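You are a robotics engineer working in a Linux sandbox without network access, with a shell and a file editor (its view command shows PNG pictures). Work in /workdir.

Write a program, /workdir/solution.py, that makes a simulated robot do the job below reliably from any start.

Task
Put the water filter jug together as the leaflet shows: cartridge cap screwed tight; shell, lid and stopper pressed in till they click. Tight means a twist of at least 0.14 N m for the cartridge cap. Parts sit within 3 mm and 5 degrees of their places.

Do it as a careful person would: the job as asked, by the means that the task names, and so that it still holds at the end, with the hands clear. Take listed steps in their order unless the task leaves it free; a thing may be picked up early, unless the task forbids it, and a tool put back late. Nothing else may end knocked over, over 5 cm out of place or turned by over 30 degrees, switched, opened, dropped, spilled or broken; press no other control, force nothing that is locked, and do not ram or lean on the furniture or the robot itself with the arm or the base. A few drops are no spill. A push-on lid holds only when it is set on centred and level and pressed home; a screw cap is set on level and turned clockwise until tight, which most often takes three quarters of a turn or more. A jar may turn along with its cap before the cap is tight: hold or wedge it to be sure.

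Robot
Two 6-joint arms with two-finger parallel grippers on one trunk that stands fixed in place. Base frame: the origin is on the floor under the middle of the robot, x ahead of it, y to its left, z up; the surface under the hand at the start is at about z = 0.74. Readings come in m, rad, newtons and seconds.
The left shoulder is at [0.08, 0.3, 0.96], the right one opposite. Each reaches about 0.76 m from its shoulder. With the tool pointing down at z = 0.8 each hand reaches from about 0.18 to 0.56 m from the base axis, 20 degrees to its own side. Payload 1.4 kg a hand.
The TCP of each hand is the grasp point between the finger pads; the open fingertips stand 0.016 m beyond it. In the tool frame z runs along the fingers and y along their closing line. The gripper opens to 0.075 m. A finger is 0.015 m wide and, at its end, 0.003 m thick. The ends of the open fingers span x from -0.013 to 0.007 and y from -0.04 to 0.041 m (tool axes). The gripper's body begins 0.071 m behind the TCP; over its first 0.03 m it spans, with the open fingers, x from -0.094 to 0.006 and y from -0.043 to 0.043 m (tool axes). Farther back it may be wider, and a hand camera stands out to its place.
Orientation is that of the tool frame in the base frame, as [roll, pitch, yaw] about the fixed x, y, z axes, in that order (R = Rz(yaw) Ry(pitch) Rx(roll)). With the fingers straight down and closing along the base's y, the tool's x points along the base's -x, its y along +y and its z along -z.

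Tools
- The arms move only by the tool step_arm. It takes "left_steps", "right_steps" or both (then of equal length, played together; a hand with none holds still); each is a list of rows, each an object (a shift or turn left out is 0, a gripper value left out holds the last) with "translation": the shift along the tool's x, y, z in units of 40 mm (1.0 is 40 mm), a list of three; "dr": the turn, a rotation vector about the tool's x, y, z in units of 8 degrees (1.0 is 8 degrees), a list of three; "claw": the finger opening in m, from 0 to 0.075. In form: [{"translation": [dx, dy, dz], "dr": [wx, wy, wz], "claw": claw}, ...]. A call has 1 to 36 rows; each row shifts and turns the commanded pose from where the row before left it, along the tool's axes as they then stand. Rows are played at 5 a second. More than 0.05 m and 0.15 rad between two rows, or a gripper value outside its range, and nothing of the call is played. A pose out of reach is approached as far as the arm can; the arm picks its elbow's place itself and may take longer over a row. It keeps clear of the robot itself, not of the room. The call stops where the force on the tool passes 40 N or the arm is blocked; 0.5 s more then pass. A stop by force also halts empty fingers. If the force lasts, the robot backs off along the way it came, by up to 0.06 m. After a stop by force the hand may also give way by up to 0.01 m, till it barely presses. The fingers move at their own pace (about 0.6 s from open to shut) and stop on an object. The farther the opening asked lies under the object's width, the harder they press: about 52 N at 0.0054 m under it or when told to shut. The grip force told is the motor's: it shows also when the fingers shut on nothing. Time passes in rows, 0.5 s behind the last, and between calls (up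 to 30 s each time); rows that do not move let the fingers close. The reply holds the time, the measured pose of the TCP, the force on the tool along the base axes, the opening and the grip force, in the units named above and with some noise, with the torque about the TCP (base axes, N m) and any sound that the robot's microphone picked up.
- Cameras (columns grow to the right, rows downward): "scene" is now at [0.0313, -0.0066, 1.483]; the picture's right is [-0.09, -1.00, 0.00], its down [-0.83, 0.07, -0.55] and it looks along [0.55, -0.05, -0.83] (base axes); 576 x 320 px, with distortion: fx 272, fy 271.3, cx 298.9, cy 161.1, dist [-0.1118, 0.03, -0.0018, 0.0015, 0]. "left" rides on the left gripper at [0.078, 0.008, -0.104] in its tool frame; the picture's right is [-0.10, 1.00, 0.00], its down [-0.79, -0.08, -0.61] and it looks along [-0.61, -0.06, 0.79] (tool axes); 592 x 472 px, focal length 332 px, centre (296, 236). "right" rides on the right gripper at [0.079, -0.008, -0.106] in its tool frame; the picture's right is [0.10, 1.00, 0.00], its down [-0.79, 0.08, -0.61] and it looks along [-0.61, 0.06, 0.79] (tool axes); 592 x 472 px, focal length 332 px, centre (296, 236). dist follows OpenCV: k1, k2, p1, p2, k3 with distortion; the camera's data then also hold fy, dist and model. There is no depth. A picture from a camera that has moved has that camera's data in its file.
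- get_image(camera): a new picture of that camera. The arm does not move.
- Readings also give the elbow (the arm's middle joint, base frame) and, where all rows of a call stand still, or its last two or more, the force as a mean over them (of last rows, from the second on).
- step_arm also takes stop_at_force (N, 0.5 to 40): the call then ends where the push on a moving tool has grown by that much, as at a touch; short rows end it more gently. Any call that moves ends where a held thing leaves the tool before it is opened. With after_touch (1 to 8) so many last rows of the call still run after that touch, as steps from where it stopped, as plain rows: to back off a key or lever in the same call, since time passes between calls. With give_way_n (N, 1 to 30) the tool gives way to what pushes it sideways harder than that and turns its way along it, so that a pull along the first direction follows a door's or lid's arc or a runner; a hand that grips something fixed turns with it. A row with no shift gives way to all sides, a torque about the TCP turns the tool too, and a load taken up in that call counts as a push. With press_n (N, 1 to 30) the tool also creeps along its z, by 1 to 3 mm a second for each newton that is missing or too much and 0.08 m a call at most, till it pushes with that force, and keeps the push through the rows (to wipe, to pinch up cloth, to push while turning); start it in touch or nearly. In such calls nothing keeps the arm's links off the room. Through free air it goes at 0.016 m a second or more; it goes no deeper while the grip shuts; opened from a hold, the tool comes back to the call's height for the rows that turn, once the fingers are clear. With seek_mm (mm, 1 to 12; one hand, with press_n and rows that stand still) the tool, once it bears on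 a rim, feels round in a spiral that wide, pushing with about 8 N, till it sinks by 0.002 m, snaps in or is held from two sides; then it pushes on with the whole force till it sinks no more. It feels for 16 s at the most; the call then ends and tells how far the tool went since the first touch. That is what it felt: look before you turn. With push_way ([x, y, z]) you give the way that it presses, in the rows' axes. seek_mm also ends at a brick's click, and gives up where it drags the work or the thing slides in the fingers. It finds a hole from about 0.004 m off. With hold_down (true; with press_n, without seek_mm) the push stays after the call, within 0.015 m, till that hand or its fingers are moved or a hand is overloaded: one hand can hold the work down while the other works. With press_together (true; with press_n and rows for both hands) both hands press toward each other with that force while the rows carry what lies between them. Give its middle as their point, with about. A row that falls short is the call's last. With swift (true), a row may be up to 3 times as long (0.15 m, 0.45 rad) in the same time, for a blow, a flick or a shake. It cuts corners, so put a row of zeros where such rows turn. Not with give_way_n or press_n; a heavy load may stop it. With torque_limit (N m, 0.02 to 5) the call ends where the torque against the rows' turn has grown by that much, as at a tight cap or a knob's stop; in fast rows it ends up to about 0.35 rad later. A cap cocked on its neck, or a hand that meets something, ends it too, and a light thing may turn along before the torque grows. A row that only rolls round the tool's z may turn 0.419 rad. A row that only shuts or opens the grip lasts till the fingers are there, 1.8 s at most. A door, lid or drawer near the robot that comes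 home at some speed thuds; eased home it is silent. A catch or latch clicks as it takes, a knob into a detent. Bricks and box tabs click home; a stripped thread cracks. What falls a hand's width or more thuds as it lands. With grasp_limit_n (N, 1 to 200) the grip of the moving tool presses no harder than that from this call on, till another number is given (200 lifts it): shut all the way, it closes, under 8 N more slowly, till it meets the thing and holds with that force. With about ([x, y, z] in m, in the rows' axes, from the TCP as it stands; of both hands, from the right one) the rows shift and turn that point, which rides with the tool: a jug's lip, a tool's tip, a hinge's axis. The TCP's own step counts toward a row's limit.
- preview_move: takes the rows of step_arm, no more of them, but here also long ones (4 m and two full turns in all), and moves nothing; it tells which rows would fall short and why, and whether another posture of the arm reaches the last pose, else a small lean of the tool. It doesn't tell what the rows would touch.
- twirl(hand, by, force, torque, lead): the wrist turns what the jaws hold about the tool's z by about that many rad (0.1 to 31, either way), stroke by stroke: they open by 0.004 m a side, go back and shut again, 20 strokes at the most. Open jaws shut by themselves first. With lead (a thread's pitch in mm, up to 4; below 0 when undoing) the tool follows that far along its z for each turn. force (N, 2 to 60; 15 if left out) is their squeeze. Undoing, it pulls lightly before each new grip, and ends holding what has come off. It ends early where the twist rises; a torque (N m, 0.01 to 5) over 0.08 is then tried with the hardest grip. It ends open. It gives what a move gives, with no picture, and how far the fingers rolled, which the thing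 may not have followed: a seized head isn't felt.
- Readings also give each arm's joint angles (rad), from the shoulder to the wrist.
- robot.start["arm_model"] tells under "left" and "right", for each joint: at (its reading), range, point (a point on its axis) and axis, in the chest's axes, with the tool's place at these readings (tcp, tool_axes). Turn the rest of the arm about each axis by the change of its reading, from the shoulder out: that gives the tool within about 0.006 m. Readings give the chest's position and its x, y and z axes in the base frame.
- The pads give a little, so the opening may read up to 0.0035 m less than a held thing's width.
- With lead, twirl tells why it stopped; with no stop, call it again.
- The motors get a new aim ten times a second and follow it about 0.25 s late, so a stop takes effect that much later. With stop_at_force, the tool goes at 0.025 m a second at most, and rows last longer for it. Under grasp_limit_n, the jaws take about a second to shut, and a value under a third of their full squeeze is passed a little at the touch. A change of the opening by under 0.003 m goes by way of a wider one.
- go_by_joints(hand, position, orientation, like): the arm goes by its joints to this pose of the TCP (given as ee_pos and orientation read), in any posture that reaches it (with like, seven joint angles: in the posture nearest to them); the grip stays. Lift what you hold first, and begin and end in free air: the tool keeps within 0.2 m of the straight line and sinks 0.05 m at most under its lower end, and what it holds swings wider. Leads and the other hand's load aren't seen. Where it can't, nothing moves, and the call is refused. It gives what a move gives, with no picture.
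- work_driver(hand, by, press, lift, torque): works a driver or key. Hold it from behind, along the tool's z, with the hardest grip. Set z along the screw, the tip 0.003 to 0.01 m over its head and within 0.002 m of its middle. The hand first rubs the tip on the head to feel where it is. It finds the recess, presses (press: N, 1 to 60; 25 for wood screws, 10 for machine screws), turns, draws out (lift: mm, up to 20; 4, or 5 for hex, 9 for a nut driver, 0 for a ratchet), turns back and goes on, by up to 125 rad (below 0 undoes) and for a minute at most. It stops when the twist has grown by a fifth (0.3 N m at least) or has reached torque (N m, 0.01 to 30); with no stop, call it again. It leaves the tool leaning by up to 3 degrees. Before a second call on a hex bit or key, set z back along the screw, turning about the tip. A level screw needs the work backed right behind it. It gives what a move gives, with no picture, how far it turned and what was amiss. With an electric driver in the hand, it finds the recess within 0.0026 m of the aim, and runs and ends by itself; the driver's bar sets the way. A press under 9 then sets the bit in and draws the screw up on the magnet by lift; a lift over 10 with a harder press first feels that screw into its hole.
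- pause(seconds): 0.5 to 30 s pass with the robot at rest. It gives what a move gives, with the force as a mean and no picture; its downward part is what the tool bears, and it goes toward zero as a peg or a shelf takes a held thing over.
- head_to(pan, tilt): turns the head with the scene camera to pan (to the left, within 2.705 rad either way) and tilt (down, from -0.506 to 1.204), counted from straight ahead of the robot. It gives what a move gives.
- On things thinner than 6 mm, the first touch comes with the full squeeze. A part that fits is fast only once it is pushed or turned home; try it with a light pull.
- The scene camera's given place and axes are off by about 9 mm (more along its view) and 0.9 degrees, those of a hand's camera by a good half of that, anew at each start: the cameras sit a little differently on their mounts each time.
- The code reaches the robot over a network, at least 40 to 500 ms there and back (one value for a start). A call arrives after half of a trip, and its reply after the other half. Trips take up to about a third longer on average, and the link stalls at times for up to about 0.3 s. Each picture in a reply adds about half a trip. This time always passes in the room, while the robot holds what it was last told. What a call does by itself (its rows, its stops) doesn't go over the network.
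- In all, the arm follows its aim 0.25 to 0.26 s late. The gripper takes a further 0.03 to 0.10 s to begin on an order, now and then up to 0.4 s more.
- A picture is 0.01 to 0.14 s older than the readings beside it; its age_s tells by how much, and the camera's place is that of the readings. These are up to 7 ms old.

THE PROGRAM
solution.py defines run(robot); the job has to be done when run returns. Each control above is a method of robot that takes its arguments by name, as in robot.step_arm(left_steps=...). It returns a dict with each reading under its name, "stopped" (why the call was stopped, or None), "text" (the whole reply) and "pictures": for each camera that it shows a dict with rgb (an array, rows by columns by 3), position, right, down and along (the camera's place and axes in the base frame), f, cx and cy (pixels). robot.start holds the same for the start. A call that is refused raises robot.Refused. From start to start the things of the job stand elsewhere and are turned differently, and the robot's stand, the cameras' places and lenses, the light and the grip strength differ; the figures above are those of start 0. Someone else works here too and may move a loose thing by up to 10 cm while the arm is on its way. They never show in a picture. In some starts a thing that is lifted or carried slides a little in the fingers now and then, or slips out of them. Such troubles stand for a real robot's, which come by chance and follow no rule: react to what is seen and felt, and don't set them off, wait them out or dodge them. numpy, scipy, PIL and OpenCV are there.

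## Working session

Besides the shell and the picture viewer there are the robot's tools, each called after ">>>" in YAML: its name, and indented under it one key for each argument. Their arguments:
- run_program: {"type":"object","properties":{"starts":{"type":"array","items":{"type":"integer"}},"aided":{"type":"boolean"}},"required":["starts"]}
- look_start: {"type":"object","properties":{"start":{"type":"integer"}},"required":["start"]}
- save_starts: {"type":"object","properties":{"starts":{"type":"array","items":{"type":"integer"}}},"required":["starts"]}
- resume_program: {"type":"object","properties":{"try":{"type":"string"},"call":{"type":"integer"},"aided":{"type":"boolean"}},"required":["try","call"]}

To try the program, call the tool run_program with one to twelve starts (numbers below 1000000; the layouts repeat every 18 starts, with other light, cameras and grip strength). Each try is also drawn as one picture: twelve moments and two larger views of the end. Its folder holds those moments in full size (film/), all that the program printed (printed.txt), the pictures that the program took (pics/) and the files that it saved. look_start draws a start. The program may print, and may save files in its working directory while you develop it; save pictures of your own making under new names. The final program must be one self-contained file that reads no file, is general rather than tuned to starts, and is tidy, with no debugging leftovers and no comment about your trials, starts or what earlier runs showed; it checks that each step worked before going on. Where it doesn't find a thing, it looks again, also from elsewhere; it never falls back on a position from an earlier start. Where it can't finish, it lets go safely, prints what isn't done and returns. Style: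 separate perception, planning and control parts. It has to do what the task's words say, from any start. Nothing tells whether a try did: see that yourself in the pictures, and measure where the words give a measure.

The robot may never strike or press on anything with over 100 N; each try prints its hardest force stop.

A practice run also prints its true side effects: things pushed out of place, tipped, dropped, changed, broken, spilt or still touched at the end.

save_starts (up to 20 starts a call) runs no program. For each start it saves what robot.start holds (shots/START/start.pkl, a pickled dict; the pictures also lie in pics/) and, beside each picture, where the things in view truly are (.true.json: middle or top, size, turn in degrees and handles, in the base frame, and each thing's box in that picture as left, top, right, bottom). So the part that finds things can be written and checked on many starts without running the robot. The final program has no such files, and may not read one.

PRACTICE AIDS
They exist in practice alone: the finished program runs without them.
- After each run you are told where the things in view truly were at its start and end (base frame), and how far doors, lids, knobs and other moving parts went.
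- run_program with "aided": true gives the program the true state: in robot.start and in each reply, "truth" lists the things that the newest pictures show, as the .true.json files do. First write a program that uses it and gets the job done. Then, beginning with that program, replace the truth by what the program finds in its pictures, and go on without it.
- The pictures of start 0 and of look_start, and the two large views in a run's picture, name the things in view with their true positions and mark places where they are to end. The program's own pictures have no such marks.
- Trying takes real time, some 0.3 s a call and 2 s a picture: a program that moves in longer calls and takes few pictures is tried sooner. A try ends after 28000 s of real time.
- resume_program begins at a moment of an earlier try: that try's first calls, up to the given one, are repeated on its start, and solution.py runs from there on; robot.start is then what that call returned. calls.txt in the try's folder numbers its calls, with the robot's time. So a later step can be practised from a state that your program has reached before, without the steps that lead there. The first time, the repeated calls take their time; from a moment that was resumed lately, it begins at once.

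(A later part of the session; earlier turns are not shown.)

View /workdir/tmp/a.png

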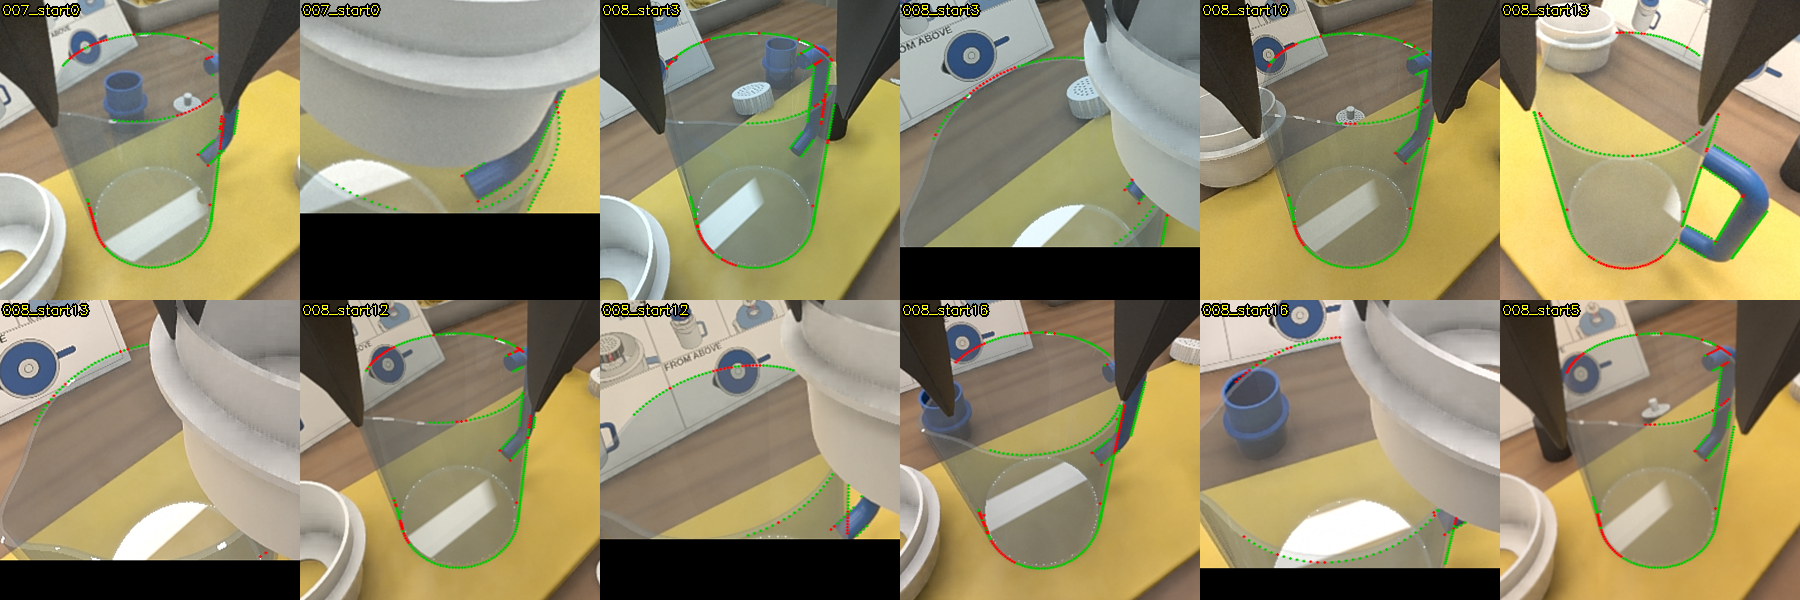

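```bash
cd /workdir && wc -l src/*.py dev/*.py build.py && cat build.py && cat src/00_geometry.py src/10_parts.py
```

```text
  112 src/00_geometry.py
  199 src/10_parts.py
  255 src/20_vision.py
  116 src/30_scene.py
   77 src/40_kinematics.py
  241 src/50_planning.py
  177 src/60_control.py
  240 src/70_job.py
    6 dev/aided.py
   35 dev/base0.py
   51 dev/exp1.py
   35 dev/exp2.py
   13 dev/exp3.py
   16 dev/exp_clear.py
  113 dev/log.py
   87 dev/shapes0.py
   12 dev/truthscene.py
  170 dev/vis0.py
    6 build.py
 1961 total
"""build.py [dev files...]: concatenates src/*.py and the given dev hooks into solution.py"""
import glob,sys
src=''.join(open(f).read() for f in sorted(glob.glob('/workdir/src/*.py'))).rstrip()+'\n'
open('/workdir/tmp/sol.py','w').write(src)
if sys.argv[1:]!=['-']:
    open('/workdir/solution.py','w').write(src+''.join('\n\n'+open(f'/workdir/dev/{n}.py').read() for n in sys.argv[1:]))
import numpy as np
import cv2
from scipy.spatial.transform import Rotation

# ======================================================================================
# Geometry
# ======================================================================================

UP = np.array([0.0, 0.0, 1.0])
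DEG = np.pi / 180
MM = 0.001


def unit(v):
    v = np.asarray(v, float)
    return v / np.maximum(np.linalg.norm(v, axis=-1, keepdims=True), 1e-12)


def norm(v):
    return float(np.linalg.norm(v))


def flat(v):
    """The horizontal part of a vector."""
    return np.array([v[0], v[1], 0.0])


def heading(angle):
    return np.array([np.cos(angle), np.sin(angle), 0.0])


def bearing(v):
    return float(np.arctan2(v[1], v[0]))


def wrap(angle):
    return (angle + np.pi) % (2 * np.pi) - np.pi


def angle_between(a, b):
    return float(np.arccos(np.clip(unit(a) @ unit(b), -1, 1)))


def rot(vector):
    return cv2.Rodrigues(np.array(vector, float))[0]


def rotvec(matrix):
    return Rotation.from_matrix(matrix).as_rotvec()


def rot_x(a):
    return rot([a, 0, 0])


def rot_y(a):
    return rot([0, a, 0])


def rot_z(a):
    return rot([0, 0, a])


def swing(a, b):
    """The shortest rotation that takes direction a to direction b."""
    axis = np.cross(a, b)
    if norm(axis) < 1e-9:
        axis = across(a)[0]
    return rot(unit(axis) * angle_between(a, b))


def across(axis, toward=(1.0, 0.13, 0.07)):
    """Two unit vectors square to an axis, the first as near to `toward` as can be."""
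    first = unit(np.asarray(toward) - axis * (axis @ toward) + 1e-9)
    return first, np.cross(axis, first)


def box_distance(points, middle, size):
    beyond = np.abs(points - np.asarray(middle)) - np.asarray(size) / 2
    return np.linalg.norm(beyond.clip(0), axis=-1) + beyond.max(-1).clip(None, 0)


class Pose:
    """A rigid frame: rotation R and origin p."""

    def __init__(self, R=np.eye(3), p=(0, 0, 0)):
        self.R, self.p = np.array(R, float), np.array(p, float)

    def __matmul__(self, other):
        return Pose(self.R @ other.R, self.R @ other.p + self.p)

    def apply(self, points):
        return np.asarray(points) @ self.R.T + self.p

    def inverse(self):
        return Pose(self.R.T, -self.R.T @ self.p)

    def shifted(self, by):
        return Pose(self.R, self.p + by)

    def turned(self, R, about):
        return Pose(R @ self.R, about + R @ (self.p - about))

    def toward(self, other, share):
        turn = rot(rotvec(other.R @ self.R.T) * share)
        return Pose(turn @ self.R, self.p + share * (other.p - self.p))

    def gap(self, other):
        """Distance and angle to another frame."""
        return norm(other.p - self.p), norm(rotvec(self.R.T @ other.R))


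# ======================================================================================
# The parts
# ======================================================================================

class Shape:
    """A body of revolution. The profile lists (radius, height) in mm: out along the underside,
    up the outer wall and back in over the top. A third entry of 0 marks a corner that shows no line."""

    def __init__(self, name, colour, profile):
        self.name, self.colour = name, colour
        self.corners = np.array([c[:2] for c in profile], float) * MM
        self.sharp = np.array([c[0] > 0 and c[2:] != (0,) for c in profile])
        self.ends = np.roll(self.corners, -1, axis=0)
        self.normals = unit((self.ends - self.corners)[:, ::-1] * [1, -1])
        self.radius, self.height = self.corners.max(axis=0)


class Body:
    """A shape at a place: the middle of its underside and the direction of its axis."""

    def __init__(self, shape, foot, axis=UP):
        self.shape, self.foot, self.axis = shape, np.array(foot, float), unit(axis)

    def at(self, height):
        return self.foot + height * self.axis

    @property
    def centre(self):
        return self.at(self.shape.height / 2)

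    @property
    def top(self):
        return self.at(self.shape.height)

    @property
    def tilt(self):
        return angle_between(self.axis, UP)

    def moved(self, pose):
        return Body(self.shape, pose.apply(self.foot), pose.R @ self.axis)

    def shifted(self, by):
        return self.moved(Pose(p=by))

    def distance(self, points):
        """How far points are from the body; below zero inside it. Far points get a quick lower bound."""
        local = points - self.foot
        z = local @ self.axis
        r = np.sqrt(np.maximum(np.einsum("ij,ij->i", local, local) - z * z, 0))
        half = self.shape.height / 2
        distance = np.hypot((r - self.shape.radius).clip(0), (np.abs(z - half) - half).clip(0))
        near = distance < 0.025
        if near.any():
            side = self.shape.ends - self.shape.corners
            offset = np.c_[r[near], z[near]][:, None] - self.shape.corners
            share = ((offset * side).sum(2) / (side ** 2).sum(1)).clip(0, 1)
            gaps = np.linalg.norm(offset - share[..., None] * side, axis=2)
            spans = (offset[..., 1] > 0) != (offset[..., 1] > side[:, 1])
            beyond = (offset[..., 1] * side[:, 0] - offset[..., 0] * side[:, 1]) * side[:, 1] > 0
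            distance[near] = gaps.min(1) * (1 - 2 * ((spans & beyond).sum(1) % 2))
        return distance

    def extent(self):
        """The heights of the body's lowest and highest points."""
        r, z = self.shape.corners.T
        middle, spread = self.foot[2] + z * self.axis[2], r * np.sin(self.tilt)
        return (middle - spread).min(), (middle + spread).max()

    def crossings(self, eye, rays):
        """Where rays from the eye cross each face, twice at most: multiples of the rays, infinite where they don't."""
        start = eye - self.foot
        z0, dz = start @ self.axis, (rays @ self.axis)[:, None]
        side0, side = start - z0 * self.axis, rays - dz * self.axis
        a, b, c = (side ** 2).sum(1)[:, None], (side @ side0)[:, None], side0 @ side0
        (r1, h1), (r2, h2) = self.shape.corners.T, self.shape.ends.T
        level = np.abs(h2 - h1) < 1e-6
        slope = (r2 - r1) / np.where(level, 1, h2 - h1)
        r0, dr = r1 + slope * (z0 - h1), slope * dz
        qa, qb, qc = a - dr * dr, b - r0 * dr, c - r0 * r0
        with np.errstate(all="ignore"):
            t = (-qb + np.sqrt(qb * qb - qa * qc) * [[[-1]], [[1]]]) / qa
            h = z0 + t * dz
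            hits = np.where(~level & (t > 0) & ((h - h1) * (h - h2) <= 0), t, np.inf)
            t = (h1 - z0) / dz
            r = np.sqrt(a * t * t + 2 * b * t + c)
            hits[0] = np.where(level & (t > 0) & ((r - r1) * (r - r2) <= 0), t, hits[0])
        return hits

    def cast(self, eye, rays):
        """Where rays from the eye first meet the body: multiples of each ray, and the normals there."""
        hits = self.crossings(eye, rays).min(0)
        t, normal = hits.min(1), self.shape.normals[hits.argmin(1)]
        local = eye + np.where(np.isfinite(t), t, 0)[:, None] * rays - self.foot
        return t, normal[:, :1] * unit(local - np.outer(local @ self.axis, self.axis)) + normal[:, 1:] * self.axis

    def lines(self, eye, spacing):
        """Points along the rims and the flanks seen from the eye, with tangents and outward directions."""
        shape = self.shape
        e1, e2 = across(self.axis, eye - self.foot)
        eye_r, eye_z = (eye - self.foot) @ e1, (eye - self.foot) @ self.axis
        rows = []
        for i, ((r, z), (r2, z2), (nr, nz)) in enumerate(zip(shape.corners, shape.ends, shape.normals)):
            if shape.sharp[i]:
                phi = np.linspace(-np.pi, np.pi, max(10, int(2 * np.pi * r / spacing)), endpoint=False)
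                out = unit(shape.normals[i] + shape.normals[i - 1])
                rows.append(np.c_[phi, np.tile([r, z, *out, 0], (len(phi), 1))])
            count = int(np.hypot(r2 - r, z2 - z) / spacing + 0.3)
            cosine = (nr * r - nz * (eye_z - z)) / (nr * eye_r) if nr > 0.5 else 1
            if count and abs(cosine) < 1:
                s = (np.arange(count) + 0.5) / count
                for phi in (np.arccos(cosine), -np.arccos(cosine)):
                    rows.append(np.c_[np.full(count, phi), r + s * (r2 - r), z + s * (z2 - z),
                                      np.tile([nr, nz, 1], (count, 1))])
        phi, r, z, nr, nz, flank = np.vstack(rows).T[:, :, None]
        radial = np.cos(phi) * e1 + np.sin(phi) * e2
        tangent = np.where(flank > 0, nr * self.axis - nz * radial, np.cos(phi) * e2 - np.sin(phi) * e1)
        return self.foot + r * radial + z * self.axis, tangent, nr * radial + nz * self.axis


def rod(name, colour, start, end, radius):
    length = norm(end - start) / MM
    return Body(Shape(name, colour, [(0, 0), (radius / MM, 0, 0), (radius / MM, length, 0), (0, length)]), start, end - start)


class Jug(Body):
    """The jug, with the direction in which its handle points. The spout is opposite."""

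    HANDLE = MM * np.array([[(66, 31), (91, 41)], [(100.5, 52), (104.5, 132)], [(93, 146), (68, 147)]])

    def __init__(self, foot, axis, handle):
        super().__init__(JUG, foot, axis)
        self.handle = across(self.axis, handle)[0]

    def moved(self, pose):
        return Jug(pose.apply(self.foot), pose.R @ self.axis, pose.R @ self.handle)

    def pieces(self):
        """The jug itself and the three bars of its handle."""
        ends = self.foot + self.HANDLE @ np.array([self.handle, self.axis])
        return [self] + [rod("handle", "blue", start, end, 7.7 * MM) for start, end in ends]

    def distance(self, points):
        local = (points - self.foot) @ np.c_[(*across(self.axis, self.handle), self.axis)]
        return np.min([super().distance(points), box_distance(local, (0.087, 0, 0.089), (0.05, 0.016, 0.132)),
                       box_distance(local, (-0.071, 0, 0.14), (0.014, 0.024, 0.06))], axis=0)

    def lines(self, eye, spacing):
        lines = super().lines(eye, spacing)
        local = lines[0] - self.foot
        round_there = (local @ self.handle > -0.048) | (local @ self.axis < 0.05)
        return [column[round_there] for column in lines]


class Part(Shape):
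    """A shape that is to be fitted, with what it takes to handle it. Lengths are in mm.

    seat, mouth, release: heights over the fitted tank's underside of the part's own underside when it
        is home, of the rim that it has to pass, and of its underside when the fingers let go.
    width, tips, wall: the thickness between the pads, the height on the part down to which the
        fingertips reach, and the radius of the wall if only that is pinched.
    lean: the most, in degrees, that the fingers may lean from the axis inside the tank.
    rests: the tilts, in degrees, at which it can lie on a table.
    press: the finger opening with which it is pressed till it clicks."""

    def __init__(self, name, colour, profile, seat, mouth, release, width, tips, lean, wall=0, rests=(0,), press=None):
        super().__init__(name, colour, profile)
        self.seat, self.mouth, self.release = seat * MM, mouth * MM, release * MM
        self.width, self.tips, self.wall = width * MM, tips * MM, wall * MM
        self.lean, self.rests = lean * DEG, np.array(rests) * DEG
        self.press = None if press is None else press * MM


JUG = Shape("jug", "glass", [(0, 0), (60.6, 0), (64.8, 170), (62.1, 170), (57.6, 4, 0), (0, 4)])
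TANK = Part("tank", "white", [(26.3, 2.2, 0), (50, 0, 0), (55.1, 4.2), (58.3, 50), (67, 50), (67, 53), (57.5, 53), (58, 72),
                              (55.3, 72), (52.6, 4.5, 0), (26.3, 3)],
            seat=0, mouth=50, release=0, width=3, tips=58.5, wall=56.5, lean=45)
SHELL = Part("cartridge shell", "blue", [(0, 0), (24.2, 0.6), (25.4, 3, 0), (25.3, 37.8), (31, 37.8), (31, 41.8), (25.3, 41.8),
                                         (25.4, 75), (22.6, 75), (22.6, 3, 0), (0, 3)],
             seat=-34.5, mouth=4, release=-24, width=50.6, tips=57, lean=38, rests=(0, 81), press=44)
BLOCK = Part("carbon block", "black", [(0, 0), (20.9, 1), (21, 2, 0), (21, 60, 0), (20.9, 61), (0, 62)],
             seat=-30.5, mouth=41, release=-1, width=42, tips=44, lean=45, rests=(0, 90))
SCREEN = Part("screen", "white", [(0, 0), (19, 0, 0), (21, 1.8), (21, 3.8), (5.7, 3.8), (5.7, 19, 0), (5.3, 20), (0, 20)],
              seat=31.5, mouth=41, release=33, width=11.4, tips=8, lean=45)
CAP = Part("cartridge cap", "white", [(0, 22), (26, 22, 0), (26, 0), (29.2, 0), (29.3, 23, 0), (28.7, 24.3), (0, 26)],
           seat=30, mouth=41, release=33, width=59, tips=10, lean=36)
LID = Part("lid", "blue", [(18.5, 10), (52.7, 7, 0), (52.7, 0), (54.7, 0), (54.7, 8.5), (60, 8.5), (60, 11), (42, 13.5, 0),
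                           (21.9, 15.2), (21.9, 28), (18.5, 28)],
           seat=63.5, mouth=72, release=64, width=43.8, tips=17, lean=45, press=36)
STOPPER = Part("stopper", "white", [(0, 0), (16.5, 0), (16.5, 9.8), (22, 9.8), (21.8, 12.3), (8.8, 12.7), (8.8, 27, 0),
                                    (8.3, 28.6), (0, 28.6)],
               seat=81.5, mouth=91.5, release=82, width=17.6, tips=15.5, lean=45, press=0)
PARTS = (TANK, SHELL, BLOCK, SCREEN, CAP, LID, STOPPER)  # in the leaflet's order
TANK_OVER_JUG = 0.120

TABLE_Z = 0.74
BOARD_SIZE = np.array([0.22, 0.66, 0.016])
BOARD_Z = TABLE_Z + BOARD_SIZE[2]
```

```bash
cd /workdir && cat src/20_vision.py src/30_scene.py
```

```text
# ======================================================================================
# Perception: fitting outlines to pictures
# ======================================================================================

PAINT = {"white": (200, 202, 200), "blue": (55, 105, 185), "black": (40, 40, 42)}
GROUND_PAINT = (125.0, 95.0, 60.0)
GLASS_STEP = (-1.3, 0.0, 1.3)  # a wall of the jug makes things bluer; a step longer than 1 lets fainter edges count
# One finger's outline as its hand's camera sees it, in tool axes, y counted from the pad.
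FINGER = MM * np.array([(3.2, 25.2, -60.2), (5.6, 23.3, -49.4), (5.5, 7.5, -11.4), (5.3, 2.6, 16.3),
                        (3.9, 0.3, 16.8), (-8.6, -0.4, 12.9), (-55.4, 2.5, -40.2)])


def sample(image, xy):
    """Bilinear look-up of an image at pixel positions of shape (n, m, 2)."""
    xy = xy.astype(np.float32)
    return cv2.remap(image, xy[..., 0], xy[..., 1], cv2.INTER_LINEAR, borderMode=cv2.BORDER_REPLICATE)


def camera_of(picture):
    axes = np.c_[picture["right"], picture["down"], picture["along"]]
    return Pose(Rotation.from_matrix(axes).as_matrix(), picture["position"])


def finger_outlines(opening):
    return [(FINGER + [0, opening / 2, 0]) * [1, side, 1] for side in (1, -1)]


class View:
    """A picture freed of distortion, with its camera's frame."""

    def __init__(self, picture, camera=None, zoom=1):
        self.camera = camera or camera_of(picture)
        self.f = zoom * float(picture["f"])
        self.middle = zoom * np.array([picture["cx"], picture["cy"]]) - 0.5
        self.rgb = np.asarray(picture["rgb"], np.float32)
        if "dist" in picture:
            lens = np.array([[picture["f"], 0, picture["cx"] - 0.5], [0, picture["fy"], picture["cy"] - 0.5], [0, 0, 1]])
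            ideal = np.array([[self.f, 0, self.middle[0]], [0, self.f, self.middle[1]], [0, 0, 1]])
            size = (zoom * self.rgb.shape[1], zoom * self.rgb.shape[0])
            maps = cv2.initUndistortRectifyMap(lens, np.array(picture["dist"], float), None, ideal, size, cv2.CV_32FC1)
            self.rgb = cv2.remap(self.rgb, *maps, cv2.INTER_CUBIC, borderMode=cv2.BORDER_REPLICATE).clip(0, 255)
        elif zoom != 1:
            self.rgb = cv2.resize(self.rgb, None, fx=zoom, fy=zoom, interpolation=cv2.INTER_CUBIC).clip(0, 255)
        self.smooth = cv2.GaussianBlur(self.rgb, (0, 0), 0.6)
        self.gx = cv2.Scharr(self.smooth, -1, 1, 0) / 32
        self.gy = cv2.Scharr(self.smooth, -1, 0, 1) / 32
        self.free = np.zeros(self.rgb.shape[:2], np.uint8)
        self.free[3:-3, 3:-3] = 1
        self._coarse = None

    def project(self, points):
        local = (np.asarray(points) - self.camera.p) @ self.camera.R
        return self.middle + self.f * local[..., :2] / np.maximum(local[..., 2:], 0.005)

    def rays(self, pixels):
        xy = (np.asarray(pixels, float) - self.middle) / self.f
        return np.concatenate([xy, np.ones_like(xy[..., :1])], -1) @ self.camera.R.T

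    def on_level(self, pixels, z):
        """The points at height z that these pixels show."""
        rays = self.rays(pixels)
        return self.camera.p + rays * (z - self.camera.p[2]) / np.minimum(rays[..., 2:], -1e-3)

    def shows(self, pixels):
        x, y = np.rint(pixels).astype(int).T
        return self.free[np.clip(y, 0, len(self.free) - 1), np.clip(x, 0, self.free.shape[1] - 1)] > 0

    def overlap(self, a, b):
        """Whether two bodies may overlap in the picture."""
        sights = [body.centre - self.camera.p for body in (a, b)]
        sizes = [np.hypot(body.shape.radius, body.shape.height / 2) / norm(sight) for body, sight in zip((a, b), sights)]
        return angle_between(*sights) < np.arcsin(np.minimum(sizes, 1)).sum()

    def cover(self, points, margin=3):
        """Leaves out the area that a polygon in space hides."""
        polygon = [np.rint(self.project(points)).astype(np.int32)]
        cv2.fillPoly(self.free, polygon, 0)
        cv2.polylines(self.free, polygon, True, 0, 2 * margin + 1)

    def cover_gripper(self, tool, opening):
        for finger in finger_outlines(opening):
            self.cover(tool.apply(finger))
        self.cover(tool.apply([(5 * MM, y, z) for y, z in ((-0.1, -0.057), (0.1, -0.057), (0.1, -0.1), (-0.1, -0.1))]))

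    def normals(self, points, tangents):
        along = unit(self.project(points + 1e-4 * tangents) - self.project(points))
        return along[:, ::-1] * [1, -1]

    def slopes(self, points, normals):
        """How far each point's image moves along its normal, per metre that the point moves."""
        local = (points - self.camera.p) @ self.camera.R
        depth = local[:, 2:]
        return (self.f / depth * np.c_[normals, -(normals * local[:, :2] / depth).sum(1)]) @ self.camera.R.T

    def paint(self, pixels, bodies):
        """The colours that the bodies, lit from above, should have at these pixels."""
        rays = self.rays(pixels)
        depth, colour = np.full(len(rays), np.inf), np.tile(GROUND_PAINT, (len(rays), 1))
        for body in bodies:
            t, normal = body.cast(self.camera.p, rays)
            nearer = t < depth
            depth[nearer] = t[nearer]
            colour[nearer] = (0.6 + 0.4 * normal[nearer, 2:]) * PAINT[body.shape.colour]
        return colour

    def edges(self, pixels, normals, contrast, reach):
        """For each outline point: how far along its normal the best fitting edge lies, and how clear it is."""
        steps = np.arange(-2 * reach - 1, 2 * reach + 1.01, 0.5)
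        xy = pixels[:, None] + steps[:, None] * normals[:, None]
        gx, gy = sample(self.gx, xy), sample(self.gy, xy)
        nx, ny = normals.T[:, :, None, None].astype(np.float32)
        crossing, along = gx * nx + gy * ny, gx * ny - gy * nx
        size = np.sqrt(np.einsum("ijk,ijk->ij", crossing, crossing))
        level = 1.2 + 0.02 * sample(self.smooth, xy[:, ::3]).mean(axis=(1, 2))[:, None]
        level /= np.linalg.norm(contrast, axis=1, keepdims=True).clip(1)
        clear = np.maximum(size - 1.5 * np.sqrt(np.einsum("ijk,ijk->ij", along, along)), 0) / level
        clear = clear ** 2 / (1 + clear ** 2) * (0.8 + 0.2 * np.tanh(clear / 6))
        clear *= np.einsum("ijk,ik->ij", crossing, contrast.astype(np.float32)) >= -0.1 * size
        before, here, after = size[:, :-2], size[:, 1:-1], size[:, 2:]
        clear = clear[:, 1:-1] * ((here >= before) & (here > after))
        offset = steps[1:-1] + 0.25 * np.clip((after - before) / np.maximum(2 * here - before - after, 1e-6), -1, 1)
        pick = np.arange(len(pixels)), (clear * np.exp(-0.5 * (offset / reach) ** 2)).argmax(1)
        return offset[pick], clear[pick]

    def coarse(self):
        """Colour gradients at half size, scaled by the brightness around them, in a blank frame."""
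        if self._coarse is None:
            small = cv2.pyrDown(self.rgb)
            scale = self.free[::2, ::2, None] / (48 + cv2.blur(small.mean(2), (7, 7))[..., None])
            self._coarse = [np.pad(scale * cv2.Scharr(small, -1, *d), ((80, 80), (80, 80), (0, 0))) for d in ((1, 0), (0, 1))]
        return self._coarse


def outline(view, bodies, others=(), pitch=3.0):
    """The visible edge points of bodies, their tangents, and the colour step expected across each."""
    eye = view.camera.p
    solid = [b for b in (*bodies, *others) if b.shape.colour in PAINT]
    pieces = []
    for body in bodies:
        points, tangents, outward = body.lines(eye, pitch * norm(body.centre - eye) / view.f)
        near = [other for other in solid if view.overlap(body, other)]
        seen = view.shows(view.project(points))
        for other in near:
            seen[seen] = other.crossings(eye, points[seen] + 0.15 * MM * outward[seen] - eye).min((0, 2)) > 1
        points, tangents = points[seen], tangents[seen]
        pixels, normals = view.project(points), view.normals(points, tangents)
        if body.shape.colour in PAINT:
            before, after = np.split(view.paint(np.vstack([pixels - 0.5 * normals, pixels + 0.5 * normals]), near), 2)
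            pieces.append((points, tangents, unit(after - before) * (np.linalg.norm(after - before, axis=1)[:, None] > 18)))
        else:
            before, after = (np.isfinite(body.crossings(eye, view.rays(pixels + s * normals))).sum((0, 2)) for s in (-0.5, 0.5))
            edge = before != after
            pieces.append((points[edge], tangents[edge], np.outer(np.sign(after - before)[edge], GLASS_STEP)))
    return [np.vstack(column) for column in zip(*pieces)]


def robust_step(jacobian, offset, clear, reach, stiffness, so_far):
    """One step of a reweighted least-squares fit to edges under a prior. Also gives each point's agreement."""
    step = np.zeros(len(so_far))
    for _ in range(4):
        weighted = jacobian.T * (clear / (1 + ((offset - jacobian @ step) / (0.5 * reach)) ** 2) ** 1.5)
        step = np.linalg.solve(weighted @ jacobian + stiffness, weighted @ offset - stiffness @ so_far)
    return step, clear * np.exp(-0.5 * ((offset - jacobian @ step) / 0.8) ** 2)


def refine(view, bodies, others=(), reaches=(4, 3, 2, 1.5, 1, 1), place_sd=0.03, axis_sd=0.1):
    """Moves bodies as one until their outline lies on the picture's edges. Gives the match, 0 to 1, and them."""
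    pivot, total, match, moved = bodies[0].centre, np.zeros(6), 0.0, list(bodies)
    stiffness = 4 * np.diag(np.r_[np.ones(3) / np.square(place_sd), np.full(3, axis_sd ** -2)])
    for reach in reaches:
        points, tangents, contrast = outline(view, moved, others)
        if len(points) < 15:
            return 0.0, moved
        normals = view.normals(points, tangents)
        offset, clear = view.edges(view.project(points), normals, contrast, reach)
        slope = view.slopes(points, normals)
        jacobian = np.c_[slope, np.cross(points - moved[0].centre, slope)]
        step, agreement = robust_step(jacobian, offset, clear, reach, stiffness, total)
        total += step
        moved = [b.moved(Pose().turned(rot(total[3:]), pivot).shifted(total[:3])) for b in bodies]
        match = float(agreement.sum() / (len(agreement) + 5))
    return match, moved


def slide(view, bodies, others, window, count=3):
    """Slides the bodies' outline over a window of the picture. Gives the best scores with the bodies moved there."""
    points, tangents, contrast = outline(view, bodies, others, 5.0)
    if len(points) < 12:
        return []
    keep = slice(None, None, 1 + len(points) // 160)
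    cells = np.rint(view.project(points[keep]) / 2).astype(int) + 80
    normals = view.normals(points[keep], tangents[keep])
    half = int(np.clip(window / 2, 2, 78))
    score = np.zeros((2 * half + 1, 2 * half + 1), np.float32)
    for (x, y), (nx, ny), step in zip(cells, normals.astype(np.float32), contrast[keep].astype(np.float32)):
        gx, gy = (g[y - half:y + half + 1, x - half:x + half + 1] for g in view.coarse())
        crossing, along = gx * nx + gy * ny, gx * ny - gy * nx
        size = np.einsum("ijk,ijk->ij", crossing, crossing)
        score += (crossing @ step >= 0) * size / (1 / max(1, step @ step) + size + 6 * np.einsum("ijk,ijk->ij", along, along))
    ys, xs = np.nonzero(score >= cv2.dilate(score, np.ones((5, 5))))
    eye, centre, found = view.camera.p, bodies[0].centre, []
    for i in np.argsort(-score[ys, xs])[:count]:
        ray = view.rays(view.project(centre) + 2.0 * np.array([xs[i] - half, ys[i] - half]))
        shift = ray * ((centre - eye) @ view.camera.R[:, 2]) + eye - centre
        found.append((float(score[ys[i], xs[i]]) / (len(cells) + 3), [b.shifted(shift) for b in bodies]))
    return found


def best_first(scored):
    return sorted(scored, key=lambda entry: -entry[0])


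def locate(view, bodies, others=(), radius=0.015, axis_sd=0.1):
    """Finds bodies, as one, within a radius of where they are expected. Gives the match and them."""
    sight = bodies[0].centre - view.camera.p
    steps = int(np.clip(radius / (0.03 * norm(sight)), 1, 4))
    trials = []
    for depth in np.linspace(-0.8, 0.8, 2 * steps + 1) * radius:
        trials += slide(view, [b.shifted(unit(sight) * depth) for b in bodies], others, view.f * radius / norm(sight))
    starts = [bodies] + [moved for _, moved in best_first(trials)[:4]]
    match, found = best_first(refine(view, start, others, axis_sd=axis_sd) for start in starts)[0]
    return refine(view, found, others, (1.5, 1, 1), axis_sd=axis_sd) if match > 0 else (match, found)


def calibrate_mount(shots, stated):
    """Where a hand's camera truly sits in the tool frame, from (picture, opening) pairs that show the fingers."""
    views = [View(picture) for picture, _ in shots]
    models = []
    for _, opening in shots:
        rows = [(a + s * (b - a), side * unit(b - a))
                for side, finger in zip((1, -1), finger_outlines(opening))
                for a, b, count in zip(finger, finger[1:], (6, 24, 10, 2, 5, 24))
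                for s in (np.arange(count) + 1.5) / (count + 2)]
        models.append([np.array(column) for column in zip(*rows)])
    stiffness = np.diag([0.004 ** -2] * 3 + [0.006 ** -2] * 3)

    def fit(error, reaches):
        for reach in reaches:
            terms = []
            for view, (points, tangents) in zip(views, models):
                view.camera = Pose(rot(error[3:]) @ stated.R, stated.p + error[:3])
                pixels, normals = view.project(points), view.normals(points, tangents)
                offset, clear = view.edges(pixels, normals, np.full((len(points), 3), -0.58), reach)
                slope = view.slopes(points, normals)
                terms.append((-np.c_[slope, np.cross(points - view.camera.p, slope)], offset, clear * view.shows(pixels)))
            step, agreement = robust_step(*map(np.concatenate, zip(*terms)), reach, stiffness, error)
            error = error + step
        return float(agreement.mean()), error

    starts = [np.r_[stated.R @ shift, 0, 0, 0] for shift in 0.008 * np.vstack([np.zeros(3), np.eye(3), -np.eye(3)])]
    _, error = best_first(fit(start, (12, 10, 8, 6, 4, 3, 2)) for start in starts)[0]
    match, error = fit(error, (2, 1.5, 1, 1, 1))
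    return match, Pose(rot(error[3:]) @ stated.R, stated.p + error[:3])


# ======================================================================================
# Perception: what is known of the table
# ======================================================================================

SHOULDER_PLATE = (np.array([0.04, 0, 0.8]), np.array([0.28, 0.86, 0.19]))
HEAD_MAST = (np.array([0, 0, 1.2]), np.array([0.1, 0.1, 0.7]))
BACKDROP = 0.22  # from the board's middle to the leaflet and the baskets, which lean away


class Scene:
    """The board, the jug on it, the parts that lie about and those that are in the jug, in the base frame."""

    def __init__(self, board):
        self.board = board  # the middle of its upper face
        self.jug = Jug(board.p, UP, -board.R[:, 1])
        self.loose, self.inserted = {}, []

    def shift(self, by):
        self.board, self.jug = self.board.shifted(by), self.jug.shifted(by)
        self.loose = {part: body.shifted(by) for part, body in self.loose.items()}

    def seated(self, part, height=None):
        """A part on the jug's axis: at its seat, or at another height over the tank's underside."""
        return Body(part, self.jug.at(TANK_OVER_JUG + (part.seat if height is None else height)))

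    def bodies(self, ignore=()):
        everything = [self.jug, *self.loose.values(), *map(self.seated, self.inserted)]
        return [body for body in everything if body.shape not in ignore]

    def beside_board(self, points):
        """How far points are from the board, seen from above; below zero over it."""
        return box_distance(self.board.inverse().apply(points)[..., :2], 0, BOARD_SIZE[:2])

    def distance(self, points, ignore=(), ground=True):
        """How far points are from the nearest thing."""
        local = self.board.inverse().apply(points)
        distances = [box_distance(points, *SHOULDER_PLATE), box_distance(points, *HEAD_MAST),
                     0.9 * (BACKDROP - local[:, 0] + 0.45 * local[:, 2])]
        if ground:
            distances += [points[:, 2] - TABLE_Z, box_distance(local, -BOARD_SIZE[2] / 2 * UP, BOARD_SIZE)]
        return np.min(distances + [body.distance(points) for body in self.bodies(ignore)], axis=0)

    def lying(self, part, spot, axis):
        """A part with its middle over a spot, let down till it meets the table or the board."""
        body = Body(part, flat(spot) - unit(axis) * part.height / 2, axis)
        e1, e2 = across(body.axis)
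        phi = np.linspace(0, 2 * np.pi, 72)[:, None, None]
        r, z = part.corners.T[:, :, None]
        points = (body.foot + z * body.axis + r * (np.cos(phi) * e1 + np.sin(phi) * e2)).reshape(-1, 3)
        ground = np.where(self.beside_board(points) < -2 * MM, BOARD_Z, TABLE_Z)
        return body.shifted((ground - points[:, 2]).max() * UP)

    def settled(self, body):
        """A body that a hand has seen, freed of that hand's errors in height and lean."""
        tilt = min(body.shape.rests, key=lambda rest: abs(rest - body.tilt))
        if abs(tilt - body.tilt) > 7 * DEG:
            return body
        return self.lying(body.shape, body.centre, np.sin(tilt) * unit(flat(body.axis)) + np.cos(tilt) * UP)

    def likely_axes(self, part, spot):
        """The ways in which a part tends to lie at a spot: upright, propped on the board's edge, or on its side."""
        axes = [UP]
        if abs(self.beside_board(spot)) < part.radius + 0.02:
            outward = unit([self.beside_board(spot + step) - self.beside_board(spot - step) for step in 0.005 * np.eye(3)])
            steepest = np.arctan(1.3 * BOARD_SIZE[2] / part.radius)
            axes += [np.sin(tilt) * outward + np.cos(tilt) * UP for tilt in (0.5 * steepest, 0.9 * steepest)]
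        for tilt in part.rests[1:]:
            axes += [np.sin(tilt) * heading(azimuth) + np.cos(tilt) * UP for azimuth in np.arange(0, 360, 20) * DEG]
        return axes

    def free_spots(self, part, margin, apart=0.07):
        """Spots on the board, or on the table next to it, with a margin of room around the part."""
        grid = np.array([(x, y, 0.02) for x in np.arange(-0.15, 0.081, 0.01) for y in np.arange(-0.46, 0.461, 0.02)])
        spots = self.board.apply(grid)
        room = np.minimum(self.distance(spots, [part], ground=False), np.linalg.norm(spots - self.jug.foot, axis=1) - JUG.radius)
        spare = np.minimum(room - margin, np.abs(self.beside_board(spots)) - margin / 8) - part.radius
        chosen = []
        for i in np.argsort(-spare):
            if spare[i] > 0 and all(norm(spots[i] - other) > apart for other in chosen):
                chosen.append(spots[i])
        return chosen


def recognise(view, scene, guess, radius=0.03):
    """Finds a part near where it is thought to be, however it lies there. Gives the match and the body."""
    part, others = guess.shape, scene.bodies([guess.shape])
    window = view.f * radius / norm(guess.centre - view.camera.p)
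    trials = []
    for body in [guess] + [scene.lying(part, guess.centre, axis) for axis in scene.likely_axes(part, guess.centre)]:
        trials += slide(view, [body], others, window, 1)
    match, (body,) = best_first(locate(view, start, others, 0.012, 0.2) for _, start in best_first(trials)[:4])[0]
    return match, body


class Fix:
    """Where the fitted tank's underside is for one arm, from a look by its hand. The readings misjudge how
    the hand leans, and the upright tank shows by how much."""

    def __init__(self, tool, tank):
        level = swing(tank.axis, UP)
        self.origin = tool.p + level @ (tank.foot - tool.p)
        self.skew = Pose(tool.R.T @ level @ tool.R)

    def expected(self, tool, shape, height):
        """A shape at a height on the tank's axis, as the hand's camera should find it."""
        return Body(shape, self.origin + height * UP).moved(tool @ (tool @ self.skew).inverse())

    def place_of(self, tool, held):
        """A part given in the tool frame, counted from the tank's underside."""
        return held.moved(tool @ self.skew).shifted(-self.origin)

    def pose_for(self, near, held, height):
        """The tool pose that puts a held part upright at a height on the tank's axis."""
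        return carrying(near @ self.skew, held, Body(held.shape, self.origin + height * UP)) @ self.skew.inverse()
```

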